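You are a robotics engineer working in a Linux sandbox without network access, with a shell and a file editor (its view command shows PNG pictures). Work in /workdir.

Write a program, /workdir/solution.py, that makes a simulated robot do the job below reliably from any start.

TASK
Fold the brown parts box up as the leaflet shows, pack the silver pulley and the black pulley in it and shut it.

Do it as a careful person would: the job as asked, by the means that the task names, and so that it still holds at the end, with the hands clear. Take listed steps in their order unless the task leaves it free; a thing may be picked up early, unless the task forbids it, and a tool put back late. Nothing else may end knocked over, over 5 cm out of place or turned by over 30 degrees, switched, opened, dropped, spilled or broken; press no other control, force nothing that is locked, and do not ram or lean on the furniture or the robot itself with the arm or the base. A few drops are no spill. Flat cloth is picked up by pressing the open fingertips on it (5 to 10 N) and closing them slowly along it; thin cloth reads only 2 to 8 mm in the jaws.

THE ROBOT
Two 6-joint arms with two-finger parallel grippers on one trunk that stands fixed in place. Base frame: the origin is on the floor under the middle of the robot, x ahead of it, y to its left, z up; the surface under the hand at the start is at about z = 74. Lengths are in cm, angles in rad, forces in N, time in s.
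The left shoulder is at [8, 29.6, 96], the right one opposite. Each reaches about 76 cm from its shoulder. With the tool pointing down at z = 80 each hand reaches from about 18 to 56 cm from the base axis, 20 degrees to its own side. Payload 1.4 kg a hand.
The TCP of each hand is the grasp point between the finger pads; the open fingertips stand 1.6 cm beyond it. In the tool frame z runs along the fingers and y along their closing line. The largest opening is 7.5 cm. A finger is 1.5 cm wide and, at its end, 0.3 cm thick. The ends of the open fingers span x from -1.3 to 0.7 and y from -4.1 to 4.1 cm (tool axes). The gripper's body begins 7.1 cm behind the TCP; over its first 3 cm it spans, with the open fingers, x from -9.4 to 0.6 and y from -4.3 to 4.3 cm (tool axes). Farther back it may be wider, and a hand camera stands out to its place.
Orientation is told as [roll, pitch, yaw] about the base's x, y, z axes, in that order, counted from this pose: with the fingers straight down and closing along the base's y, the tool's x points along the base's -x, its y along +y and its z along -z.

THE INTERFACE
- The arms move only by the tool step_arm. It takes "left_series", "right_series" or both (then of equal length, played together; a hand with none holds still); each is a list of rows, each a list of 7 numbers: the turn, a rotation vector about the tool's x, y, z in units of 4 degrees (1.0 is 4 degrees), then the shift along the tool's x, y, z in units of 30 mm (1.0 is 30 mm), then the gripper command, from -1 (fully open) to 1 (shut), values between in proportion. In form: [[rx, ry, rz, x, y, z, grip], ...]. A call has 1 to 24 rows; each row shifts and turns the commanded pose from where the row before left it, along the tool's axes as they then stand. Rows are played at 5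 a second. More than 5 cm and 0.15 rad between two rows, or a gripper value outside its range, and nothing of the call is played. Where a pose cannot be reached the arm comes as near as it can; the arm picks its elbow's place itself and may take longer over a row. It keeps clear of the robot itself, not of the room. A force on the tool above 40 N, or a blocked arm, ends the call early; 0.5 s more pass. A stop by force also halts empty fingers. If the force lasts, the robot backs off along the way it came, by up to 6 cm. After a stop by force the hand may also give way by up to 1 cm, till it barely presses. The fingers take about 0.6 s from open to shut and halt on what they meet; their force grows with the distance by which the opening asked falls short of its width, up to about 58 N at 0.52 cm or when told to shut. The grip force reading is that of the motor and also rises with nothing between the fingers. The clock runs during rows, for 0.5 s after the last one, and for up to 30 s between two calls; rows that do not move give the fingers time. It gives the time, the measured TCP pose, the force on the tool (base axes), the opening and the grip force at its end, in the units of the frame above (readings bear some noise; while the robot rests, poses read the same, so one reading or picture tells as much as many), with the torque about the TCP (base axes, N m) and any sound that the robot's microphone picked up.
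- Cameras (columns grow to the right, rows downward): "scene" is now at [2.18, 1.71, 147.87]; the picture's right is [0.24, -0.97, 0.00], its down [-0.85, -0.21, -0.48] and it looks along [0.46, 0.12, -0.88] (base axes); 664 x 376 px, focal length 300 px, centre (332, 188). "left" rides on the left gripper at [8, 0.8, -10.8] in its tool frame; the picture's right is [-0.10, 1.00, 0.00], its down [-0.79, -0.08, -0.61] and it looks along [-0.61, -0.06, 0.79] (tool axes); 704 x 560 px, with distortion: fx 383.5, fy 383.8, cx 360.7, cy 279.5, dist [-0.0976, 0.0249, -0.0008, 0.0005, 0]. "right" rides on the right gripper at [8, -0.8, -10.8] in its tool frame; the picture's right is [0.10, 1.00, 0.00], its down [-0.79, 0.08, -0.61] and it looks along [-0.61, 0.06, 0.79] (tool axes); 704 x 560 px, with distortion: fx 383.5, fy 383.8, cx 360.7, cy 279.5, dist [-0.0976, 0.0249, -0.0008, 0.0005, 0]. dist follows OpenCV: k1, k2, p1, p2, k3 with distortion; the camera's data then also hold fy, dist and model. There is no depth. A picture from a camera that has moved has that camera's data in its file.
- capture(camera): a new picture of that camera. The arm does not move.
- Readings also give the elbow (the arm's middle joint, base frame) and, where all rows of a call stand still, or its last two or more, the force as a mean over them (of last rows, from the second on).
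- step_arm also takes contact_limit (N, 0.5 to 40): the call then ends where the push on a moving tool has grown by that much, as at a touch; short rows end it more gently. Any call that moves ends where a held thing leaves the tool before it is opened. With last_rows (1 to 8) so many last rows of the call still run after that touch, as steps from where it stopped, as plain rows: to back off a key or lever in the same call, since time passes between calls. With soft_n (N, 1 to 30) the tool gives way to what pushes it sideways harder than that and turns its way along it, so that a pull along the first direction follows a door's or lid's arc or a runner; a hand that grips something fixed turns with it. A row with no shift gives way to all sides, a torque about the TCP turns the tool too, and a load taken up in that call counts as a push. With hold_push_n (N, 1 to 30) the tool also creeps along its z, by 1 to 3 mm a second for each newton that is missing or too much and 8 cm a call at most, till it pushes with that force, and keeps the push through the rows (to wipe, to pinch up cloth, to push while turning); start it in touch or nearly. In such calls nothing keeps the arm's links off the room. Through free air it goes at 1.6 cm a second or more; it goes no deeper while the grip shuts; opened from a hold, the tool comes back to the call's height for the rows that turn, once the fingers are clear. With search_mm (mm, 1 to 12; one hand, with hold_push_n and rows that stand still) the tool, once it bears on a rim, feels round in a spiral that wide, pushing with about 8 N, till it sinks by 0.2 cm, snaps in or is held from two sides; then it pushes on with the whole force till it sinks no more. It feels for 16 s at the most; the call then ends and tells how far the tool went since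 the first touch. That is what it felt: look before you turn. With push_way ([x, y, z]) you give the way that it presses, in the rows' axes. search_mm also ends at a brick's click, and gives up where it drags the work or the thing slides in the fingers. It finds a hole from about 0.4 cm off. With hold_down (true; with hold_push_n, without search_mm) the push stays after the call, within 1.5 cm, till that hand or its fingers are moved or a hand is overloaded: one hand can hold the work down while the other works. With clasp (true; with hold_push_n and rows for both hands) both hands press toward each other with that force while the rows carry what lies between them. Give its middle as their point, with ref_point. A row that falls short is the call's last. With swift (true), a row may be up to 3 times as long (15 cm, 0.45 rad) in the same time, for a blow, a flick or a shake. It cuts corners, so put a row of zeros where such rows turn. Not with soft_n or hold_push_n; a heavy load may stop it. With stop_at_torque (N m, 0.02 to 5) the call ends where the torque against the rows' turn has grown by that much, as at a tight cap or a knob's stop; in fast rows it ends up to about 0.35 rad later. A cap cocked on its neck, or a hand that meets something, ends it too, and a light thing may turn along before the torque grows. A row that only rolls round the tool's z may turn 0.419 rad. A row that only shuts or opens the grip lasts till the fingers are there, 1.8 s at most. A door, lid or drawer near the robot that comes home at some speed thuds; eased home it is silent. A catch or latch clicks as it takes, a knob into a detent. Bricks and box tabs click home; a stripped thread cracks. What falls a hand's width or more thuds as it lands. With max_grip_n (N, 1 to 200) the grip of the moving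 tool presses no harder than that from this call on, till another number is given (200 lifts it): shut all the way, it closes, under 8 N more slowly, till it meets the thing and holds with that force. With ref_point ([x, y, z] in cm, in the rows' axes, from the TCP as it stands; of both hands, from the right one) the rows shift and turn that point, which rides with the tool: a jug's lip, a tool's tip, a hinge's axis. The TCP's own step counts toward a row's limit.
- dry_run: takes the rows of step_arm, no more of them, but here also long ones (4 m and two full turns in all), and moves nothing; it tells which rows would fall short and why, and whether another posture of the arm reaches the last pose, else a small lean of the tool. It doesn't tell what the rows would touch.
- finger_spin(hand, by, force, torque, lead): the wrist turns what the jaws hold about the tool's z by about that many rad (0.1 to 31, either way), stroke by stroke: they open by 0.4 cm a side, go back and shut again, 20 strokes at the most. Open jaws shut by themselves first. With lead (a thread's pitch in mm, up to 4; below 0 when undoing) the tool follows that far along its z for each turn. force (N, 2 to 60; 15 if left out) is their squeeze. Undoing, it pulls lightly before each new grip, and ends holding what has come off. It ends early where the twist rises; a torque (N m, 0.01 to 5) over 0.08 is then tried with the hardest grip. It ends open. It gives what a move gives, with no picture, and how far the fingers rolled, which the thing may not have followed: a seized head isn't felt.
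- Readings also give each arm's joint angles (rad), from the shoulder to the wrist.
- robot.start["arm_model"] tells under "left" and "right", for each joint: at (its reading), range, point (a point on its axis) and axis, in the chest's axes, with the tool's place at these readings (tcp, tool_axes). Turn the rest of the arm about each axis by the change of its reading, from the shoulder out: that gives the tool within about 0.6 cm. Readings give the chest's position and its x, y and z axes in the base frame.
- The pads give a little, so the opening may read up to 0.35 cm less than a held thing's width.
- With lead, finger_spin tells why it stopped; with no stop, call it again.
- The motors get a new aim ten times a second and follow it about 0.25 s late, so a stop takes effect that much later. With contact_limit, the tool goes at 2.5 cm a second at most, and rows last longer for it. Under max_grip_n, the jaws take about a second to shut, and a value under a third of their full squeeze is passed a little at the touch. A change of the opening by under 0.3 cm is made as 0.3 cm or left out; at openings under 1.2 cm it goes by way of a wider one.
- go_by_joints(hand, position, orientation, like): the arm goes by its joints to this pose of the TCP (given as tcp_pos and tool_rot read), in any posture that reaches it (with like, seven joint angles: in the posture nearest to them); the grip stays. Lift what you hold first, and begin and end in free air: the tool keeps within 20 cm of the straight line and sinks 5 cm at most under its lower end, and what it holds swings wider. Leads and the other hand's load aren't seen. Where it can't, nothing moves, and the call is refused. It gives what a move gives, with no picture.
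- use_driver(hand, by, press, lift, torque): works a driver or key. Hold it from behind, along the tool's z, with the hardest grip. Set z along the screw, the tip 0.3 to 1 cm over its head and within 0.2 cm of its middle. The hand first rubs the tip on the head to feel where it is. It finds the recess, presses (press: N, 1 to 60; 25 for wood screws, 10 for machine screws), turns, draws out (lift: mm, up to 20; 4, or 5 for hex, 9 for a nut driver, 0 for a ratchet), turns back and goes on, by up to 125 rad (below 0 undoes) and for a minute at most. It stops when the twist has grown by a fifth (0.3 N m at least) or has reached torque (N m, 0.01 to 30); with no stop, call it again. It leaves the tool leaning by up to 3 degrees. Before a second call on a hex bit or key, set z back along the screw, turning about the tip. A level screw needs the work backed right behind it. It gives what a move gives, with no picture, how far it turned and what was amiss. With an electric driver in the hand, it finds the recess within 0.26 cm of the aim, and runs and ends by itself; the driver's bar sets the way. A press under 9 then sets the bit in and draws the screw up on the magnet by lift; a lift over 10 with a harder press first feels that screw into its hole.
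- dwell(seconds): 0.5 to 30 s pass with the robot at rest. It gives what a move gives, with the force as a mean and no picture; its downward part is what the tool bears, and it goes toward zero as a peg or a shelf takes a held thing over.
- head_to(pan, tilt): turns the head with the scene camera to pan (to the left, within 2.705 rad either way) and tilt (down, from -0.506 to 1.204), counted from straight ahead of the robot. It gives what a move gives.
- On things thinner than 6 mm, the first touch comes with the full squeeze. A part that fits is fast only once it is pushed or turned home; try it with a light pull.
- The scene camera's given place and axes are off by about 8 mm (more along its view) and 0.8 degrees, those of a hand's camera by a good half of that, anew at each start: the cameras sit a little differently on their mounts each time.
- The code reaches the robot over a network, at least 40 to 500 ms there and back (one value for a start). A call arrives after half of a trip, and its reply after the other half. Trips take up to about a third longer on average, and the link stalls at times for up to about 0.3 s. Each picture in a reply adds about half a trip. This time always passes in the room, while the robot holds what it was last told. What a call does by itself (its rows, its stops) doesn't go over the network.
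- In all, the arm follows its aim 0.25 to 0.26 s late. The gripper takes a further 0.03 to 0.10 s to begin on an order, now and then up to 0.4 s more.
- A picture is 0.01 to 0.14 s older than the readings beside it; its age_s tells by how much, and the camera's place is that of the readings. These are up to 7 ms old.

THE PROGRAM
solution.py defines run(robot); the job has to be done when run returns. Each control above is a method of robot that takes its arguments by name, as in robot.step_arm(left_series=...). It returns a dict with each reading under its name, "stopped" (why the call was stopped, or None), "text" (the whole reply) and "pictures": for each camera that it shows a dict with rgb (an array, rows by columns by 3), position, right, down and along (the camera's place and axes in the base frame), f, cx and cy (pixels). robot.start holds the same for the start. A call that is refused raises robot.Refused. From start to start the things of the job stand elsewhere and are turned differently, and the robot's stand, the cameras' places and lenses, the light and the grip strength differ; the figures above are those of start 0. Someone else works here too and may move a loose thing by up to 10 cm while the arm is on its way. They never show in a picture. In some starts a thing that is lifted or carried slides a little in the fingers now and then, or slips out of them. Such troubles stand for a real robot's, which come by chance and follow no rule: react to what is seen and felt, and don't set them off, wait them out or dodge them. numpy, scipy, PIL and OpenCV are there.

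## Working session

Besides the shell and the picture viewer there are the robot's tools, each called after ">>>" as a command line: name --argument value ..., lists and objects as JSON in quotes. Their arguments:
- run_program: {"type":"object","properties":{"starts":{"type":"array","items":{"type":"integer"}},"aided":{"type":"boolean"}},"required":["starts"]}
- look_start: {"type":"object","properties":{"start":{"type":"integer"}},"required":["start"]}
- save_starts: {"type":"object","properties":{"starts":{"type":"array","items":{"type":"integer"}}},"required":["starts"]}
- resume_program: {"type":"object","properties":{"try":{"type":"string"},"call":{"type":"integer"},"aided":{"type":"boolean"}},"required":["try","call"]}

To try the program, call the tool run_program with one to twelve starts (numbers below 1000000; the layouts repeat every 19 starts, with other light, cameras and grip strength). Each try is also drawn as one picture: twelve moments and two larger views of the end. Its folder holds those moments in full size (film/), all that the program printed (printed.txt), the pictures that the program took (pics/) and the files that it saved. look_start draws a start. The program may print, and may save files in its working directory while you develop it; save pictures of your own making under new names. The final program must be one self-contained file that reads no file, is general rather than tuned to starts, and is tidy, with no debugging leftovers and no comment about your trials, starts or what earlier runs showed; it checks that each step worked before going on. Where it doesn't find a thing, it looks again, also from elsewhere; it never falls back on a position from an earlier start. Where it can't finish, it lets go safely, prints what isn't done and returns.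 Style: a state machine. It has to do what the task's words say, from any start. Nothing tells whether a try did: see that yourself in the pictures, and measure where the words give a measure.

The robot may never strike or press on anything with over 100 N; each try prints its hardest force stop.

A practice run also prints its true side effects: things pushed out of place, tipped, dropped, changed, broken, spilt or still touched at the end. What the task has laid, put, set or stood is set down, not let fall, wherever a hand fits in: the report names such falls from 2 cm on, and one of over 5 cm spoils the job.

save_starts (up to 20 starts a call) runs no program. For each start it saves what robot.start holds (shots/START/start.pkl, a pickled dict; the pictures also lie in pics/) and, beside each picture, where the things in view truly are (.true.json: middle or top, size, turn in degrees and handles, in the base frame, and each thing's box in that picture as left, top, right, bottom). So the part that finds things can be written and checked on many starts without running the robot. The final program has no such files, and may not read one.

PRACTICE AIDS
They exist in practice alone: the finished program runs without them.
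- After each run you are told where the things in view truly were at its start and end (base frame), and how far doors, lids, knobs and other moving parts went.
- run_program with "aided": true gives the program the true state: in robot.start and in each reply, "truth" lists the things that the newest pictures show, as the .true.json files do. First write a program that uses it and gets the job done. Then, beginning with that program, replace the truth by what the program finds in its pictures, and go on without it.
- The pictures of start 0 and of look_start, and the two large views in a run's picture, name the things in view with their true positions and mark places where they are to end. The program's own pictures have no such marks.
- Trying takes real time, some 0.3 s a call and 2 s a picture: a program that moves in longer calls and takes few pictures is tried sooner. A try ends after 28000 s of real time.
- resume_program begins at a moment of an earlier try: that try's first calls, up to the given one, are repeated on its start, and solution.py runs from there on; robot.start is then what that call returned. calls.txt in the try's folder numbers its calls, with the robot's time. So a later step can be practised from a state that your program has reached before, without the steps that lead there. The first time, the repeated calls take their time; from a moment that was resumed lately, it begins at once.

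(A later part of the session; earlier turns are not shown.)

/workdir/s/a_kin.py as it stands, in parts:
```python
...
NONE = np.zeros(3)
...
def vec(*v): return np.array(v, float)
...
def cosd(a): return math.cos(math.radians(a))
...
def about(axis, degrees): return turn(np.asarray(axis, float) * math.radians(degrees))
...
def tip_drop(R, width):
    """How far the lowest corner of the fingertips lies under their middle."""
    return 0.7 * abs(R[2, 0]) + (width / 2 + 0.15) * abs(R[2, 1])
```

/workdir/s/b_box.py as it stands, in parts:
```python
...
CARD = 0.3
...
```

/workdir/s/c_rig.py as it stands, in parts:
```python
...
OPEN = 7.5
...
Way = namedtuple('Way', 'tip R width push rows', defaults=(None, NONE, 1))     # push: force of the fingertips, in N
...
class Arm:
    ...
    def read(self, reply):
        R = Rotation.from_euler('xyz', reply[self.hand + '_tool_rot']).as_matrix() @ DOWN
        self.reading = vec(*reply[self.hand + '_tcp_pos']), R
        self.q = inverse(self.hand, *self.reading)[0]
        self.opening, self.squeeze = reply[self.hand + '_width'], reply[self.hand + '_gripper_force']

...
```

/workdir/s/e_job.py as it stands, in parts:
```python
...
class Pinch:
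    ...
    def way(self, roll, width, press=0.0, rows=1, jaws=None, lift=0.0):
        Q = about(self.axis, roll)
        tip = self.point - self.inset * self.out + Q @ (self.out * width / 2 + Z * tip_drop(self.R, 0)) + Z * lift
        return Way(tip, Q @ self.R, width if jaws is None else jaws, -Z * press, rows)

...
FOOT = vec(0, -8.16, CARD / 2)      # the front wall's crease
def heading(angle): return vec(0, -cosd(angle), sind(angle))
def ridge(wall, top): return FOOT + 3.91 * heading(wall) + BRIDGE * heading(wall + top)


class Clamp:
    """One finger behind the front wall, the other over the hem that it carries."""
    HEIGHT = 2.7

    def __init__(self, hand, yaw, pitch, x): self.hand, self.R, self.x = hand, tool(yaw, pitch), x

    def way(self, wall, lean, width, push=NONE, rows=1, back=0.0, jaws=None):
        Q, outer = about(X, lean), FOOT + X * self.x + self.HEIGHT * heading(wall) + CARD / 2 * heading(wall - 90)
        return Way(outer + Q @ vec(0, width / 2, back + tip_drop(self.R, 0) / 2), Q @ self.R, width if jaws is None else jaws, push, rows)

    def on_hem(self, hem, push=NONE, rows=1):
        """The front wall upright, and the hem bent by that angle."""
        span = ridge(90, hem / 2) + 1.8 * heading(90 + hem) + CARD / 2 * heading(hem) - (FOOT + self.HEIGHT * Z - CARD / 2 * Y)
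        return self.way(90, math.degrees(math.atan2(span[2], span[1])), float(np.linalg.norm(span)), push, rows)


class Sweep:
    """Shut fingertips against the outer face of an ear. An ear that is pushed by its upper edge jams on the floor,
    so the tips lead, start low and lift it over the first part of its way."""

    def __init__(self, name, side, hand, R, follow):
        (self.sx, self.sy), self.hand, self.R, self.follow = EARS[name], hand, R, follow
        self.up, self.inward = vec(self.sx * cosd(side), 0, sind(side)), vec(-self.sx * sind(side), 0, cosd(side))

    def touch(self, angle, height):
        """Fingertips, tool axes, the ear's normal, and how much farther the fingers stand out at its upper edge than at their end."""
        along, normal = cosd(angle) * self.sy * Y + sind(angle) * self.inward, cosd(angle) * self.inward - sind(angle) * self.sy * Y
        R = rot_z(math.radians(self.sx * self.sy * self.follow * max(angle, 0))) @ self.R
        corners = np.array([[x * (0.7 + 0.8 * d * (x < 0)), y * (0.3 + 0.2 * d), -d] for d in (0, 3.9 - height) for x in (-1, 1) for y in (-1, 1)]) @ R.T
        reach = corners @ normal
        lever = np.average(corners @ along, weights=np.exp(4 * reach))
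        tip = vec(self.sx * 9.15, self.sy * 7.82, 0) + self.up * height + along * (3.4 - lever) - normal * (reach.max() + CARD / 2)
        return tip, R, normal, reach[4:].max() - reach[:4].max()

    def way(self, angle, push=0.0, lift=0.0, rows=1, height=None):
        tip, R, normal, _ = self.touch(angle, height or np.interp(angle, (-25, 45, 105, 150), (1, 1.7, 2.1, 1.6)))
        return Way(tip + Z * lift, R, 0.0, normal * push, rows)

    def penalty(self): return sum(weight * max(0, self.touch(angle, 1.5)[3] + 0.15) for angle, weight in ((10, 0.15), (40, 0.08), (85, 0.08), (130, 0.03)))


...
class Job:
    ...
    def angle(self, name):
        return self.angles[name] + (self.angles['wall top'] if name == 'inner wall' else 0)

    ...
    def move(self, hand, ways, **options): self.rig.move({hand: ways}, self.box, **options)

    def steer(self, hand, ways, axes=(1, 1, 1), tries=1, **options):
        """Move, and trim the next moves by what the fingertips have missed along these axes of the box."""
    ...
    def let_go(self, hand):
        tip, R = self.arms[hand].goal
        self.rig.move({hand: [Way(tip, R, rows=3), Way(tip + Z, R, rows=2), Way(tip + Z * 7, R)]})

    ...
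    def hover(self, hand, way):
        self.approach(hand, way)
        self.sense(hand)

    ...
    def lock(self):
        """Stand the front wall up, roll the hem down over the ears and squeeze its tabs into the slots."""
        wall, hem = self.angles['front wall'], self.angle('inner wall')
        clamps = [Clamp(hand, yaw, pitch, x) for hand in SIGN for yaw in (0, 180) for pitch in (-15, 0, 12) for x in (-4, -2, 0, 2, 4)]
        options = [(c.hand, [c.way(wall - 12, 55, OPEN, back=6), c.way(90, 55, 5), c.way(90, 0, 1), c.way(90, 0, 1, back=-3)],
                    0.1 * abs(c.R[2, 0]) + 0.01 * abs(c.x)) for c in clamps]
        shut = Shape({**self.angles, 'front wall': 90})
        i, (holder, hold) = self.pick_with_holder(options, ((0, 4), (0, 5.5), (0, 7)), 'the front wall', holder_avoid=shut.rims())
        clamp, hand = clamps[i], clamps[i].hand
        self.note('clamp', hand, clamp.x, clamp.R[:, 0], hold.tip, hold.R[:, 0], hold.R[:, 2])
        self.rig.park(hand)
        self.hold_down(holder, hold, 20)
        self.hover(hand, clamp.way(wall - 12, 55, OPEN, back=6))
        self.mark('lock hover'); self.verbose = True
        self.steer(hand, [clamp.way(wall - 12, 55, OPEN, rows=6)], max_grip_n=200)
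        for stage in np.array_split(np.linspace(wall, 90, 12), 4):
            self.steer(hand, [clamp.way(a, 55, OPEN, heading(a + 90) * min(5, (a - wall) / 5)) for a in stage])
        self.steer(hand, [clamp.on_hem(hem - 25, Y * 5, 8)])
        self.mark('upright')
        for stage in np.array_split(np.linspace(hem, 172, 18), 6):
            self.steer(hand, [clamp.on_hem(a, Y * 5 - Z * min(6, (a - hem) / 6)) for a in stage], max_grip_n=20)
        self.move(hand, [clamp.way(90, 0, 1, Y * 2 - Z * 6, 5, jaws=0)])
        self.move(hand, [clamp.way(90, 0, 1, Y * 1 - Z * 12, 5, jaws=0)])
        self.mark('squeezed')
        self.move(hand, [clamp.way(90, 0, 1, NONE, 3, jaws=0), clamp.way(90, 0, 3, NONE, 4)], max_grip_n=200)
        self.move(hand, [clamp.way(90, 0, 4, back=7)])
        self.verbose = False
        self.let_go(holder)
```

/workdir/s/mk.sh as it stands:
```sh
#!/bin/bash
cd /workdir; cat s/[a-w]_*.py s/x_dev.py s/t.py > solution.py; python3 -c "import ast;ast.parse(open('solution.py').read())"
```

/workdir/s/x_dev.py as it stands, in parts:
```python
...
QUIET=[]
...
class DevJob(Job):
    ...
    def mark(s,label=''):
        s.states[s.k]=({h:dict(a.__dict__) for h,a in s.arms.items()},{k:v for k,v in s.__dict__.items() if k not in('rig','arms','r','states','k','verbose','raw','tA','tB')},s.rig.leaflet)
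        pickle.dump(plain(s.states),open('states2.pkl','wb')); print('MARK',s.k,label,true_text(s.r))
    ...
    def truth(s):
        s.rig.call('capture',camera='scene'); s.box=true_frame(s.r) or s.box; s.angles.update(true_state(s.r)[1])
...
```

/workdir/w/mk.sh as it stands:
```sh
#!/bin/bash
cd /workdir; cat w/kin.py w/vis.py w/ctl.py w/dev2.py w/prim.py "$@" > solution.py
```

>>> resume_program --try "097_start6" --call 409 --aided true

```text
start 6: the program ran to its end; ended at 1220 s after 55 calls; force stops 0; side effects: none; picture: runs/098_start6/film.png
truly, at the start (base frame, cm): brown parts box middle [34.8, 3.3, 74.1], turned -19.0 degrees; silver pulley middle [51.8, -10.0, 75.3], turned 134.0 degrees; brown parts box inside top [34.9, 3.5, 74.3], turned -19.0 degrees; black pulley middle [29.3, -18.9, 75.3], turned 109.0 degrees; brown parts box left back ear middle [27.6, 16.4, 74.1], turned to 0.0 degrees (shut 90.0, open 0.0); brown parts box back wall middle [38.1, 12.9, 74.1], turned to -0.0 degrees (shut 90.0, open 0.0); brown parts box left side middle [24.3, 6.9, 74.1], turned to 0.0 degrees (shut 90.0, open 0.0); brown parts box left lid wing middle [31.7, 25.5, 74.1], turned to 0.0 degrees (shut 90.0, open 0.0); brown parts box lid middle [41.2, 22.0, 74.1], turned to 0.0 degrees (shut 90.0, open 0.0); brown parts box inner wall middle [30.1, -10.5, 74.1], turned to 0.0 degrees (shut 90.0, open 0.0); brown parts box right back ear middle [48.6, 9.3, 74.1], turned to 0.0 degrees (shut 90.0, open 0.0); brown parts box left front ear middle [21.0, -2.8, 74.1], turned to 0.0 degrees (shut 90.0, open 0.0); brown parts box wall top middle [30.8, -8.4, 74.1], turned to 0.0 degrees (shut 90.0, open 0.0); brown parts box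 front wall middle [31.6, -6.3, 74.1], turned to -0.0 degrees (shut 90.0, open 0.0); brown parts box right side middle [45.3, -0.3, 74.1], turned to 0.0 degrees (shut 90.0, open 0.0); brown parts box right lid wing middle [50.9, 19.0, 74.1], turned to 0.0 degrees (shut 90.0, open 0.0)
truly, at the end (base frame, cm): brown parts box middle [41.2, 9.4, 74.2], turned -3.0 degrees; silver pulley middle [51.8, -10.0, 75.3], turned 133.0 degrees; brown parts box inside top [41.2, 9.5, 74.3], turned -3.0 degrees; black pulley middle [29.3, -18.9, 75.3], turned 109.0 degrees; brown parts box inner wall middle [40.7, 0.5, 78.6], turned to 63.7 degrees (shut 90.0, open 0.0); brown parts box wall top middle [40.6, -1.2, 77.5], turned to 42.2 degrees (shut 90.0, open 0.0); brown parts box back wall middle [41.7, 19.5, 74.2], turned to 0.0 degrees (shut 90.0, open 0.0); brown parts box left back ear middle [34.8, 17.6, 76.0], turned to 87.5 degrees (shut 90.0, open 0.0); brown parts box right back ear middle [48.4, 16.7, 76.0], turned to 93.4 degrees (shut 90.0, open 0.0); brown parts box front wall middle [40.7, 0.0, 75.7], turned to 50.9 degrees (shut 90.0, open 0.0); brown parts box left front ear middle [34.1, 1.9, 76.0], turned to 89.3 degrees (shut 90.0, open 0.0); brown parts box right front ear middle [47.4, 1.2, 76.0], turned to 89.1 degrees (shut 90.0, open 0.0); brown parts box left side middle [32.1, 9.8, 76.1], turned to 92.3 degrees (shut 90.0, open 0.0); brown parts box right side middle [50.2, 8.9, 76.1], turned to 92.0 degrees (shut 90.0, open 0.0); brown parts box lid middle [42.2, 29.1, 74.1], turned to -0.0 degrees (shut 90.0, open 0.0); brown parts box left lid wing middle [32.1, 29.9, 74.2], turned to 0.1 degrees (shut 90.0, open 0.0)
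truly, parts that move: brown parts box left back ear turns from 90 (shut) to 0 (open) degrees: 0 at the start, -76.1 to 148.1 on the way, 87.5 at the end; brown parts box back wall turns from 90 (shut) to 0 (open) degrees: -0 at the start, -0.5 to 4.4 on the way, 0 at the end; brown parts box left side turns from 90 (shut) to 0 (open) degrees: 0 at the start, 0 to 161.5 on the way, 92.3 at the end; brown parts box left lid wing turns from 90 (shut) to 0 (open) degrees: 0 at the start, 0 to 0.1 on the way, 0.1 at the end; brown parts box lid turns from 90 (shut) to 0 (open) degrees: 0 at the start, -0.1 to 0.4 on the way, -0 at the end; brown parts box inner wall turns from 90 (shut) to 0 (open) degrees: 0 at the start, 0 to 112.3 on the way, 63.7 at the end; brown parts box right back ear turns from 90 (shut) to 0 (open) degrees: 0 at the start, -44.2 to 157.7 on the way, 93.4 at the end; brown parts box left front ear turns from 90 (shut) to 0 (open) degrees: 0 at the start, -75.6 to 152.5 on the way, 89.3 at the end
 [-0.04 -0.14  0.24] [ 0.1  0.  -0.1] w7.5 g0.2 LS=92 RS=92 LFE=91 RFE=91 FW=24 WT=48 IW=47 B(41.1,8.6,74.1,-3.0,0)
  446 r to [ 0.   -8.27  4.7 ] err [-0.05  0.07 -0.21] [ 0.6  0.4 -0.1] w7.5 g0.0 LS=92 RS=92 LFE=91 RFE=91 FW=32 WT=48 IW=47 B(41.1,8.6,74.1,-3.0,0)
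  447 r to [ 0.   -7.71  5.32] err [-0.02 -0.11 -0.19] [ 0.6  0.5 -0. ] w7.5 g0.4 LS=92 RS=92 LFE=91 RFE=91 FW=42 WT=48 IW=47 B(41.1,8.6,74.2,-3.0,1)
  448 r to [-0.   -6.98  5.75] err [ 0.04 -0.49 -0.82] [-1.6  0.6 -0.8] w7.5 g0.3 LS=92 RS=92 LFE=91 RFE=91 FW=44 WT=48 IW=47 B(41.1,8.6,74.2,-3.0,1)
  450 r to [ 0.   -7.23  4.12] err [ 0.26 -0.5  -0.4 ] [-3.8  0.1 -1.9] w3.6 g19.3 LS=92 RS=92 LFE=91 RFE=91 FW=38 WT=18 IW=102 BW=4 B(41.2,9.2,74.7,-2.0,4)
MARK 450 upright LS=92 RS=92 LFE=91 RFE=91 FW=38 WT=18 IW=102 BW=4 B(41.2,9.2,74.7,-2.0,4)
  451 r to [-0.   -7.08  3.52] err [ 0.31 -0.06  0.06] [-2.2 -1.2 -0.9] w3.6 g16.8 LS=92 RS=92 LFE=91 RFE=91 FW=54 WT=21 IW=102 BW=4 B(41.2,9.2,74.8,-2.0,4)
  452 r to [-0.   -7.12  3.28] err [ 0.31  0.18 -0.13] [-1.8 -1.4 -0.7] w3.6 g15.7 LS=92 RS=92 LFE=96 RFE=91 FW=62 WT=23 IW=102 BW=4 B(41.2,9.2,74.7,-2.0,4)
  453 r to [ 0.   -7.2   3.06] err [ 0.32  0.52 -0.11] [-0.2 -1.8 -0.4] w3.6 g16.8 LS=92 RS=92 LFE=103 RFE=91 FW=70 WT=23 IW=101 BW=3 B(41.2,9.2,74.6,-2.0,3)
  454 r to [ 0.   -7.34  2.87] err [ 0.36  0.9  -0.25] [ 1.3 -2.3 -0.1] w3.6 g16.1 LS=92 RS=92 LFE=103 RFE=91 FW=79 WT=23 IW=101 BW=3 B(41.2,9.2,74.6,-2.0,3)
  455 r to [ 0.   -7.51  2.71] err [ 0.39  1.15 -0.41] [ 3.4 -2.4  0. ] w3.5 g15.7 LS=92 RS=92 LFE=103 RFE=91 FW=86 WT=25 IW=102 BW=2 B(41.1,9.2,74.5,-2.0,2)
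  456 r to [ 0.   -7.71  2.6 ] err [ 2.01  2.82 -1.04] [11.1 -8.2  2.1] w3.4 g16.5 LS=92 RS=92 LFE=101 RFE=101 FW=91 WT=33 IW=103 B(41.5,9.9,74.2,-1.0,0)
  457 r to [ 0.   -7.81  2.85] err [-1.48 -0.48 -2.63] [-0.5  0.5  0.1] w2.8 g14.8 LS=92 RS=92 LFE=89 RFE=89 FW=85 WT=39 IW=106 BW=2 B(41.3,9.7,74.5,-2.0,2)
   NOTE 458 stopped in row 5 (right hand): the held thing left the tool; the commanded pose is now the measured one
  458 r to [ 0.   -7.81  2.85] err [ 0.18  0.54 -2.13] [ 2.2 -3.  -0.5] w0.9 g32.4 LS=92 RS=92 LFE=90 RFE=90 FW=90 WT=68 IW=112 B(41.2,9.6,74.1,-3.0,0)
MARK 460 squeezed LS=92 RS=92 LFE=90 RFE=90 FW=90 WT=68 IW=112 B(41.2,9.6,74.1,-3.0,0)
  461 r to [-0.   -6.81  2.85] err [-0.8  -0.43 -0.18] [ 1.4 -0.1 -0.3] w3.0 g0.6 LS=92 RS=92 LFE=89 RFE=89 FW=83 WT=58 IW=82 B(41.1,9.4,74.1,-3.0,0)
MARK 464 lock LS=92 RS=92 LFE=89 RFE=89 FW=51 WT=42 IW=64 B(41.2,9.4,74.2,-3.0,0)
```

```bash
cd /workdir; grep -v " see " runs/098_start6/printed.txt | cut -c1-150 | head -20
```

```text
409 pinch front wall left [ 1.5  -8.16  0.3 ] 0.0 
416 held front wall 1.76 LS=92 RS=92 LFE=91 RFE=92 WT=92 IW=72 B(41.6,12.2,74.2,-4.0,0)
MARK 419 bite LS=92 RS=92 LFE=91 RFE=91 FW=5 WT=48 IW=47 B(41.6,12.6,74.2,-4.0,0)
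420 pinch front wall left [ 1.5  -8.16  0.3 ] 0.0 
427 held front wall LS=92 RS=92 LFE=91 RFE=91 FW=48 WT=62 IW=47 B(41.6,12.7,74.1,-4.0,0)
MARK 430 lift LS=92 RS=92 LFE=91 RFE=91 FW=24 WT=48 IW=47 B(41.6,12.7,74.2,-4.0,0)
MARK 439 drag LS=92 RS=92 LFE=91 RFE=91 FW=24 WT=48 IW=47 B(41.1,8.6,74.2,-3.0,0)
439 pair the front wall 0.17 0.46 0.24 7.01 
439 clamp right 0 [-1.  0.  0.] [0.   7.   0.63] [-0.44  0.76 -0.47] [ 0.23 -0.41 -0.88] 
MARK 444 lock hover LS=92 RS=92 LFE=91 RFE=91 FW=24 WT=48 IW=47 B(41.1,8.6,74.1,-3.0,0)
  445 r to [-0.   -8.68  3.66] err [-0.04 -0.14  0.24] [ 0.1  0.  -0.1] w7.5 g0.2 LS=92 RS=92 LFE=91 RFE=91 FW=24 WT=48 IW=47 B(41.1,8.6,74.1,-3.0,0)
  446 r to [ 0.   -8.27  4.7 ] err [-0.05  0.07 -0.21] [ 0.6  0.4 -0.1] w7.5 g0.0 LS=92 RS=92 LFE=91 RFE=91 FW=32 WT=48 IW=47 B(41.1,8.6,74.1,-3.0,0)
  447 r to [ 0.   -7.71  5.32] err [-0.02 -0.11 -0.19] [ 0.6  0.5 -0. ] w7.5 g0.4 LS=92 RS=92 LFE=91 RFE=91 FW=42 WT=48 IW=47 B(41.1,8.6,74.2,-3.0,1)
  448 r to [-0.   -6.98  5.75] err [ 0.04 -0.49 -0.82] [-1.6  0.6 -0.8] w7.5 g0.3 LS=92 RS=92 LFE=91 RFE=91 FW=44 WT=48 IW=47 B(41.1,8.6,74.2,-3.0,1)
  450 r to [ 0.   -7.23  4.12] err [ 0.26 -0.5  -0.4 ] [-3.8  0.1 -1.9] w3.6 g19.3 LS=92 RS=92 LFE=91 RFE=91 FW=38 WT=18 IW=102 BW=4 B(41.2,9.2,74.7,-
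MARK 450 upright LS=92 RS=92 LFE=91 RFE=91 FW=38 WT=18 IW=102 BW=4 B(41.2,9.2,74.7,-2.0,4)
  451 r to [-0.   -7.08  3.52] err [ 0.31 -0.06  0.06] [-2.2 -1.2 -0.9] w3.6 g16.8 LS=92 RS=92 LFE=91 RFE=91 FW=54 WT=21 IW=102 BW=4 B(41.2,9.2,74.8,-
  452 r to [-0.   -7.12  3.28] err [ 0.31  0.18 -0.13] [-1.8 -1.4 -0.7] w3.6 g15.7 LS=92 RS=92 LFE=96 RFE=91 FW=62 WT=23 IW=102 BW=4 B(41.2,9.2,74.7,-
  453 r to [ 0.   -7.2   3.06] err [ 0.32  0.52 -0.11] [-0.2 -1.8 -0.4] w3.6 g16.8 LS=92 RS=92 LFE=103 RFE=91 FW=70 WT=23 IW=101 BW=3 B(41.2,9.2,74.6,
  454 r to [ 0.   -7.34  2.87] err [ 0.36  0.9  -0.25] [ 1.3 -2.3 -0.1] w3.6 g16.1 LS=92 RS=92 LFE=103 RFE=91 FW=79 WT=23 IW=101 BW=3 B(41.2,9.2,74.6,
```

```bash
cd /workdir; grep " see " runs/098_start6/printed.txt | cut -c1-170; ls runs/098_start6/pics | tail -8; python3 - <<'E'
import cv2,glob,numpy as np
fs=sorted(glob.glob('/workdir/runs/098_start6/pics/*.png'))
fs=[f for f in fs if 'right' in f][-1:]+[f for f in fs if 'scene' in f][-2:-1]
print(fs)
ims=[cv2.imread(f) for f in fs]; ims[1]=cv2.resize(ims[1][60:260,200:450],None,fx=2.8,fy=2.8,interpolation=cv2.INTER_CUBIC)
cv2.imwrite('/workdir/w/a.png',np.hstack(ims))
E
```

```text
  see 412 left [0.13 0.04 0.08] 375/0.19 430/0.48 BAD RFE 97 true 91 BAD LFE 95 true 90
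  see 419 left [ 0.23  0.11 -0.1 ] 355/0.41 385/0.35 FW=6 BAD RFE 97 true 91 BAD WT 40 true 48 BAD IW 45 true 47
  see 430 left [0.14 0.12 0.04] 360/0.31 398/0.27 FW=25 BAD LFE 94 true 91
  see 438 left [0.34 0.24 0.07] 625/0.26 440/0.41
  see 444 right [-0.08  0.35  0.04] 399/0.29 521/0.42 BAD FW 30 true 24 BAD WT 44 true 48 BAD IW 44 true 47
493_scene.json
493_scene.png
497_right.json
497_right.png
498_scene.json
498_scene.png
518_scene.json
518_scene.png
['/workdir/runs/098_start6/pics/497_right.png', '/workdir/runs/098_start6/pics/498_scene.png']
```

View /workdir/w/a.png

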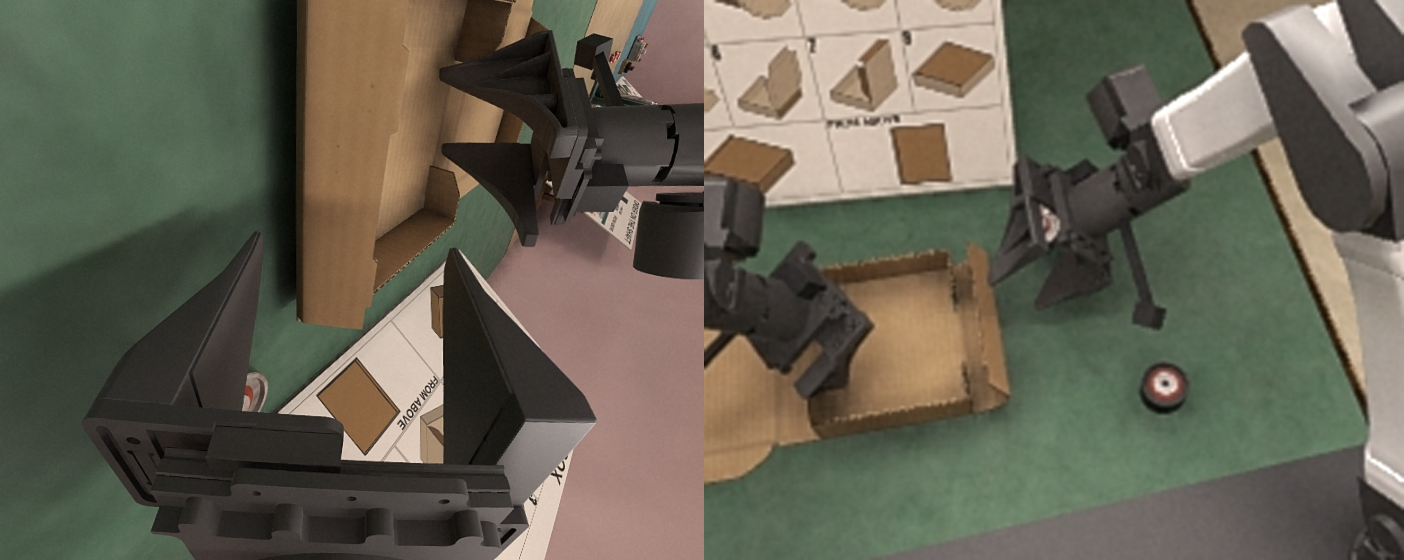

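```bash
cd /workdir; python3 - <<'E'
s=open('s/e_job.py').read()
s=s.replace("HEIGHT = 2.7","HEIGHT = 2.5")
a=s.index("    def on_hem("); b=s.index("class Sweep:")
s=s[:a]+'''    def on_hem(self, hem, push=NONE, rows=1):
        """The front wall upright, and the hem bent by that angle."""
        inner = ridge(90, 0.42 * hem) + 2.2 * heading(90 + hem) + CARD / 2 * heading(hem)
        span, lean = inner[1] - FOOT[1] + CARD / 2, max(0, math.degrees(math.atan2(inner[2] - CARD / 2 - self.HEIGHT, inner[1] - FOOT[1] + CARD / 2)))
        Q, width = about(X, lean), span / cosd(lean)
        return Way(inner + X * self.x + Q @ vec(0, -width / 2, tip_drop(self.R, 0) / 2), Q @ self.R, width, push, rows)


'''+s[b:]
a=s.index("        self.hover(hand, clamp.way(wall - 12, 55")
s=s[:a]+'''        self.hover(hand, clamp.way(wall - 15, 50, OPEN, back=6))
        self.mark('lock hover'); self.verbose = True
        self.steer(hand, [clamp.way(wall - 15, 50, OPEN, rows=6)], max_grip_n=200)
        for stage in np.array_split(np.linspace(wall, 92, 9), 3):
            self.steer(hand, [clamp.way(a, 50, OPEN, heading(a + 90) * 6 * (a - wall) / (92 - wall)) for a in stage])
        self.steer(hand, [clamp.on_hem(hem - 30, Y * 6, 8)])
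        self.mark('upright')
        for stage in np.array_split(np.linspace(hem, 176, 15), 5):
            self.steer(hand, [clamp.on_hem(a, Y * 5 - Z * np.interp(a, (hem, hem + 30, 180), (0, 4, 2))) for a in stage], axes=(1, 0, 0.6), max_grip_n=15)
        self.mark('rolled')
        shut = clamp.on_hem(180)._replace(width=0)
        self.move(hand, [shut._replace(push=Y * 4 - Z * 2, rows=6)])
        for force in (8, 14, 20, 26):
            self.move(hand, [shut._replace(push=Y * 2 - Z * force, rows=5)])
        self.mark('squeezed')
        self.move(hand, [shut._replace(push=-Z * 8, rows=3), shut._replace(width=3, rows=5)], max_grip_n=200)
        self.move(hand, [clamp.way(90, 0, 4, back=7)])
        self.verbose = False
        self.let_go(holder)
'''
s=s.replace("[c.way(wall - 12, 55, OPEN, back=6), c.way(90, 55, 5),","[c.way(wall - 15, 50, OPEN, back=6), c.way(90, 50, 5),")
open('s/e_job.py','w').write(s)
E
cat > s/t.py <<'E'
def run(robot):
    j=DevJob(robot,'098',464); QUIET[:]='FL','LBE','RBE','LS','RS'
    j.truth(); j.angles.update({'front wall':51,'wall top':42,'inner wall':64})
    j.lock(); j.truth(); j.mark('lock')
E
sh s/mk.sh
```

```text
(no output)
```

>>> resume_program --try "098_start6" --call 464 --aided true

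```text
start 6: the program ran to its end; ended at 1272 s after 30 calls; force stops 0; side effects: none; picture: runs/099_start6/film.png
truly, at the start (base frame, cm): brown parts box middle [34.8, 3.3, 74.1], turned -19.0 degrees; silver pulley middle [51.8, -10.0, 75.3], turned 134.0 degrees; brown parts box inside top [34.9, 3.5, 74.3], turned -19.0 degrees; black pulley middle [29.3, -18.9, 75.3], turned 109.0 degrees; brown parts box left back ear middle [27.6, 16.4, 74.1], turned to 0.0 degrees (shut 90.0, open 0.0); brown parts box back wall middle [38.1, 12.9, 74.1], turned to -0.0 degrees (shut 90.0, open 0.0); brown parts box left side middle [24.3, 6.9, 74.1], turned to 0.0 degrees (shut 90.0, open 0.0); brown parts box left lid wing middle [31.7, 25.5, 74.1], turned to 0.0 degrees (shut 90.0, open 0.0); brown parts box lid middle [41.2, 22.0, 74.1], turned to 0.0 degrees (shut 90.0, open 0.0); brown parts box inner wall middle [30.1, -10.5, 74.1], turned to 0.0 degrees (shut 90.0, open 0.0); brown parts box right back ear middle [48.6, 9.3, 74.1], turned to 0.0 degrees (shut 90.0, open 0.0); brown parts box left front ear middle [21.0, -2.8, 74.1], turned to 0.0 degrees (shut 90.0, open 0.0); brown parts box wall top middle [30.8, -8.4, 74.1], turned to 0.0 degrees (shut 90.0, open 0.0); brown parts box front wall middle [31.6, -6.3, 74.1], turned to -0.0 degrees (shut 90.0, open 0.0); brown parts box right side middle [45.3, -0.3, 74.1], turned to 0.0 degrees (shut 90.0, open 0.0); brown parts box right lid wing middle [50.9, 19.0, 74.1], turned to 0.0 degrees (shut 90.0, open 0.0)
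truly, at the end (base frame, cm): brown parts box middle [41.2, 9.6, 74.2], turned -3.0 degrees; silver pulley middle [51.8, -10.0, 75.3], turned 133.0 degrees; brown parts box inside top [41.2, 9.8, 74.3], turned -3.0 degrees; black pulley middle [29.3, -18.9, 75.3], turned 109.0 degrees; brown parts box inner wall middle [40.8, 0.8, 78.8], turned to 63.7 degrees (shut 90.0, open 0.0); brown parts box wall top middle [40.7, -0.9, 77.6], turned to 36.7 degrees (shut 90.0, open 0.0); brown parts box front wall middle [40.7, 0.3, 75.7], turned to 52.2 degrees (shut 90.0, open 0.0); brown parts box back wall middle [41.7, 19.7, 74.2], turned to -0.0 degrees (shut 90.0, open 0.0); brown parts box left back ear middle [34.8, 17.9, 76.0], turned to 87.5 degrees (shut 90.0, open 0.0); brown parts box left front ear middle [34.2, 2.1, 76.0], turned to 89.3 degrees (shut 90.0, open 0.0); brown parts box right back ear middle [48.5, 16.9, 76.0], turned to 93.4 degrees (shut 90.0, open 0.0); brown parts box right front ear middle [47.5, 1.4, 76.0], turned to 89.1 degrees (shut 90.0, open 0.0); brown parts box left side middle [32.1, 10.1, 76.1], turned to 92.2 degrees (shut 90.0, open 0.0); brown parts box right side middle [50.3, 9.1, 76.1], turned to 91.9 degrees (shut 90.0, open 0.0); brown parts box lid middle [42.2, 29.3, 74.1], turned to 0.0 degrees (shut 90.0, open 0.0); brown parts box left lid wing middle [32.1, 30.1, 74.2], turned to 0.1 degrees (shut 90.0, open 0.0)
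truly, parts that move: brown parts box left back ear turns from 90 (shut) to 0 (open) degrees: 0 at the start, 0 to 87.6 on the way, 87.5 at the end; brown parts box back wall turns from 90 (shut) to 0 (open) degrees: -0 at the start, -0.5 to 4.4 on the way, -0 at the end; brown parts box left side turns from 90 (shut) to 0 (open) degrees: 0 at the start, 0 to 92.4 on the way, 92.2 at the end; brown parts box left lid wing turns from 90 (shut) to 0 (open) degrees: 0 at the start, 0 to 0.1 on the way, 0.1 at the end; brown parts box lid turns from 90 (shut) to 0 (open) degrees: 0 at the start, -0.1 to 0.1 on the way, 0 at the end; brown parts box inner wall turns from 90 (shut) to 0 (open) degrees: 0 at the start, 0 to 112.3 on the way, 63.7 at the end; brown parts box right back ear turns from 90 (shut) to 0 (open) degrees: 0 at the start, 0 to 93.5 on the way, 93.4 at the end; brown parts box left front ear turns from 90 (shut) to 0 (open) degrees: 0 at the start, 0 to 102.6 on the way, 89.3 at the end
FE=89 RFE=89 FW=58 WT=42 IW=64 B(41.2,9.4,74.1,-3.0,0)
  474 r to [ 0.   -6.47  5.42] err [ 0.11  0.11 -0.08] [ 0.2 -0.1 -0.1] w7.5 g1.2 LFE=89 RFE=89 FW=75 WT=42 IW=64 B(41.2,9.4,74.2,-3.0,0)
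  475 r to [-0.   -5.81  5.53] err [ 0.08  0.11 -0.08] [-0.2 -0.6 -0.1] w7.5 g1.5 LFE=90 RFE=90 FW=91 WT=42 IW=64 B(41.2,9.4,74.1,-3.0,0)
  476 r to [-0.   -7.01  3.97] err [0.1  0.37 0.21] [ 1.  -1.1 -0. ] w3.7 g2.1 LFE=91 RFE=91 FW=90 WT=42 IW=64 B(41.2,9.6,74.2,-3.0,0)
MARK 476 upright LFE=91 RFE=91 FW=90 WT=42 IW=64 B(41.2,9.6,74.2,-3.0,0)
  477 r to [ 0.   -6.97  3.16] err [0.19 0.26 0.05] [ 1.8 -1.2  0.5] w2.7 g2.1 LFE=91 RFE=91 FW=91 WT=48 IW=68 B(41.2,9.6,74.1,-3.0,0)
  478 r to [ 0.   -7.09  2.88] err [0.2  0.3  0.02] [ 2.2 -1.6  0.2] w2.4 g2.2 LFE=91 RFE=91 FW=91 WT=54 IW=75 B(41.2,9.6,74.1,-3.0,0)
   NOTE 479 stopped in row 3 (right hand): the held thing left the tool; the commanded pose is now the measured one
  479 r to [ 0.   -7.27  2.64] err [ 0.33 -0.09  0.05] [ 1.  -1.6 -0. ] w2.2 g1.1 LFE=91 RFE=91 FW=85 WT=61 IW=84 B(41.3,9.6,74.1,-3.0,0)
   NOTE 482 stopped in row 3 (right hand): the held thing left the tool; the commanded pose is now the measured one
  482 r to [-0.   -7.5   2.28] err [ 0.34 -0.08  0.42] [ 0.7 -1.9 -0.3] w1.5 g3.4 LFE=90 RFE=90 FW=88 WT=64 IW=96 B(41.3,9.6,74.2,-3.0,0)
  485 r to [ 0.   -7.77  2.06] err [0.29 0.44 0.49] [ 1.5 -2.2 -0.3] w1.2 g5.9 LFE=90 RFE=90 FW=91 WT=65 IW=104 B(41.3,9.6,74.1,-3.0,0)
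MARK 485 rolled LFE=90 RFE=90 FW=91 WT=65 IW=104 B(41.3,9.6,74.1,-3.0,0)
  486 r to [-0.   -7.84  2.02] err [0.28 0.37 0.49] [ 1.7 -2.9 -0.3] w0.9 g10.1 LFE=90 RFE=90 FW=90 WT=66 IW=111 B(41.2,9.6,74.1,-3.0,0)
  487 r to [-0.   -7.84  2.02] err [0.22 0.2  0.33] [ 1.5 -2.9 -0.2] w0.9 g10.0 LFE=90 RFE=90 FW=90 WT=67 IW=111 B(41.2,9.6,74.1,-3.0,0)
  488 r to [-0.   -7.84  2.02] err [0.23 0.16 0.12] [ 1.  -3.  -0.1] w0.9 g10.5 LFE=90 RFE=90 FW=90 WT=70 IW=109 B(41.2,9.6,74.1,-3.0,0)
  489 r to [-0.   -7.84  2.02] err [ 0.08  0.03 -1.46] [ 0.1 -3.2  0.1] w0.9 g10.6 LFE=90 RFE=90 FW=90 WT=72 IW=108 B(41.2,9.6,74.1,-3.0,0)
  490 r to [-0.   -7.84  2.02] err [ 0.03  0.02 -2.21] [-0.  -3.3  0.1] w0.9 g10.0 LFE=90 RFE=90 FW=90 WT=72 IW=108 B(41.2,9.6,74.1,-3.0,0)
MARK 490 squeezed LFE=90 RFE=90 FW=90 WT=72 IW=108 B(41.2,9.6,74.1,-3.0,0)
  491 r to [-0.   -7.84  2.02] err [-0.48  0.79 -0.92] [ 2.2 -1.6 -0.3] w3.0 g1.2 LFE=89 RFE=89 FW=84 WT=58 IW=87 B(41.2,9.6,74.1,-3.0,0)
MARK 494 lock LFE=89 RFE=89 FW=52 WT=37 IW=64 B(41.2,9.6,74.2,-3.0,0)
```

```bash
cd /workdir; cut -c1-150 runs/099_start6/printed.txt | head -12
```

```text
465 pair the front wall 0.17 0.41 0.24 7.03 
465 clamp right 0 [-1.  0.  0.] [0.   7.   0.63] [-0.44  0.76 -0.47] [ 0.23 -0.41 -0.88] 
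MARK 471 lock hover LFE=89 RFE=89 FW=51 WT=42 IW=64 B(41.2,9.4,74.1,-3.0,0)
  472 r to [-0.   -7.86  4.37] err [-0.15 -0.19  0.23] [-0.3  0.1  0.3] w7.5 g0.1 LFE=89 RFE=89 FW=51 WT=42 IW=64 B(41.2,9.4,74.1,-3.0,0)
  473 r to [ 0.   -7.08  5.14] err [ 0.14 -0.04 -0.06] [ 0.1  0.1 -0. ] w7.5 g0.9 LFE=89 RFE=89 FW=58 WT=42 IW=64 B(41.2,9.4,74.1,-3.0,0)
  474 r to [ 0.   -6.47  5.42] err [ 0.11  0.11 -0.08] [ 0.2 -0.1 -0.1] w7.5 g1.2 LFE=89 RFE=89 FW=75 WT=42 IW=64 B(41.2,9.4,74.2,-3.0,0)
  475 r to [-0.   -5.81  5.53] err [ 0.08  0.11 -0.08] [-0.2 -0.6 -0.1] w7.5 g1.5 LFE=90 RFE=90 FW=91 WT=42 IW=64 B(41.2,9.4,74.1,-3.0,0)
  476 r to [-0.   -7.01  3.97] err [0.1  0.37 0.21] [ 1.  -1.1 -0. ] w3.7 g2.1 LFE=91 RFE=91 FW=90 WT=42 IW=64 B(41.2,9.6,74.2,-3.0,0)
MARK 476 upright LFE=91 RFE=91 FW=90 WT=42 IW=64 B(41.2,9.6,74.2,-3.0,0)
  477 r to [ 0.   -6.97  3.16] err [0.19 0.26 0.05] [ 1.8 -1.2  0.5] w2.7 g2.1 LFE=91 RFE=91 FW=91 WT=48 IW=68 B(41.2,9.6,74.1,-3.0,0)
  478 r to [ 0.   -7.09  2.88] err [0.2  0.3  0.02] [ 2.2 -1.6  0.2] w2.4 g2.2 LFE=91 RFE=91 FW=91 WT=54 IW=75 B(41.2,9.6,74.1,-3.0,0)
   NOTE 479 stopped in row 3 (right hand): the held thing left the tool; the commanded pose is now the measured one
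```

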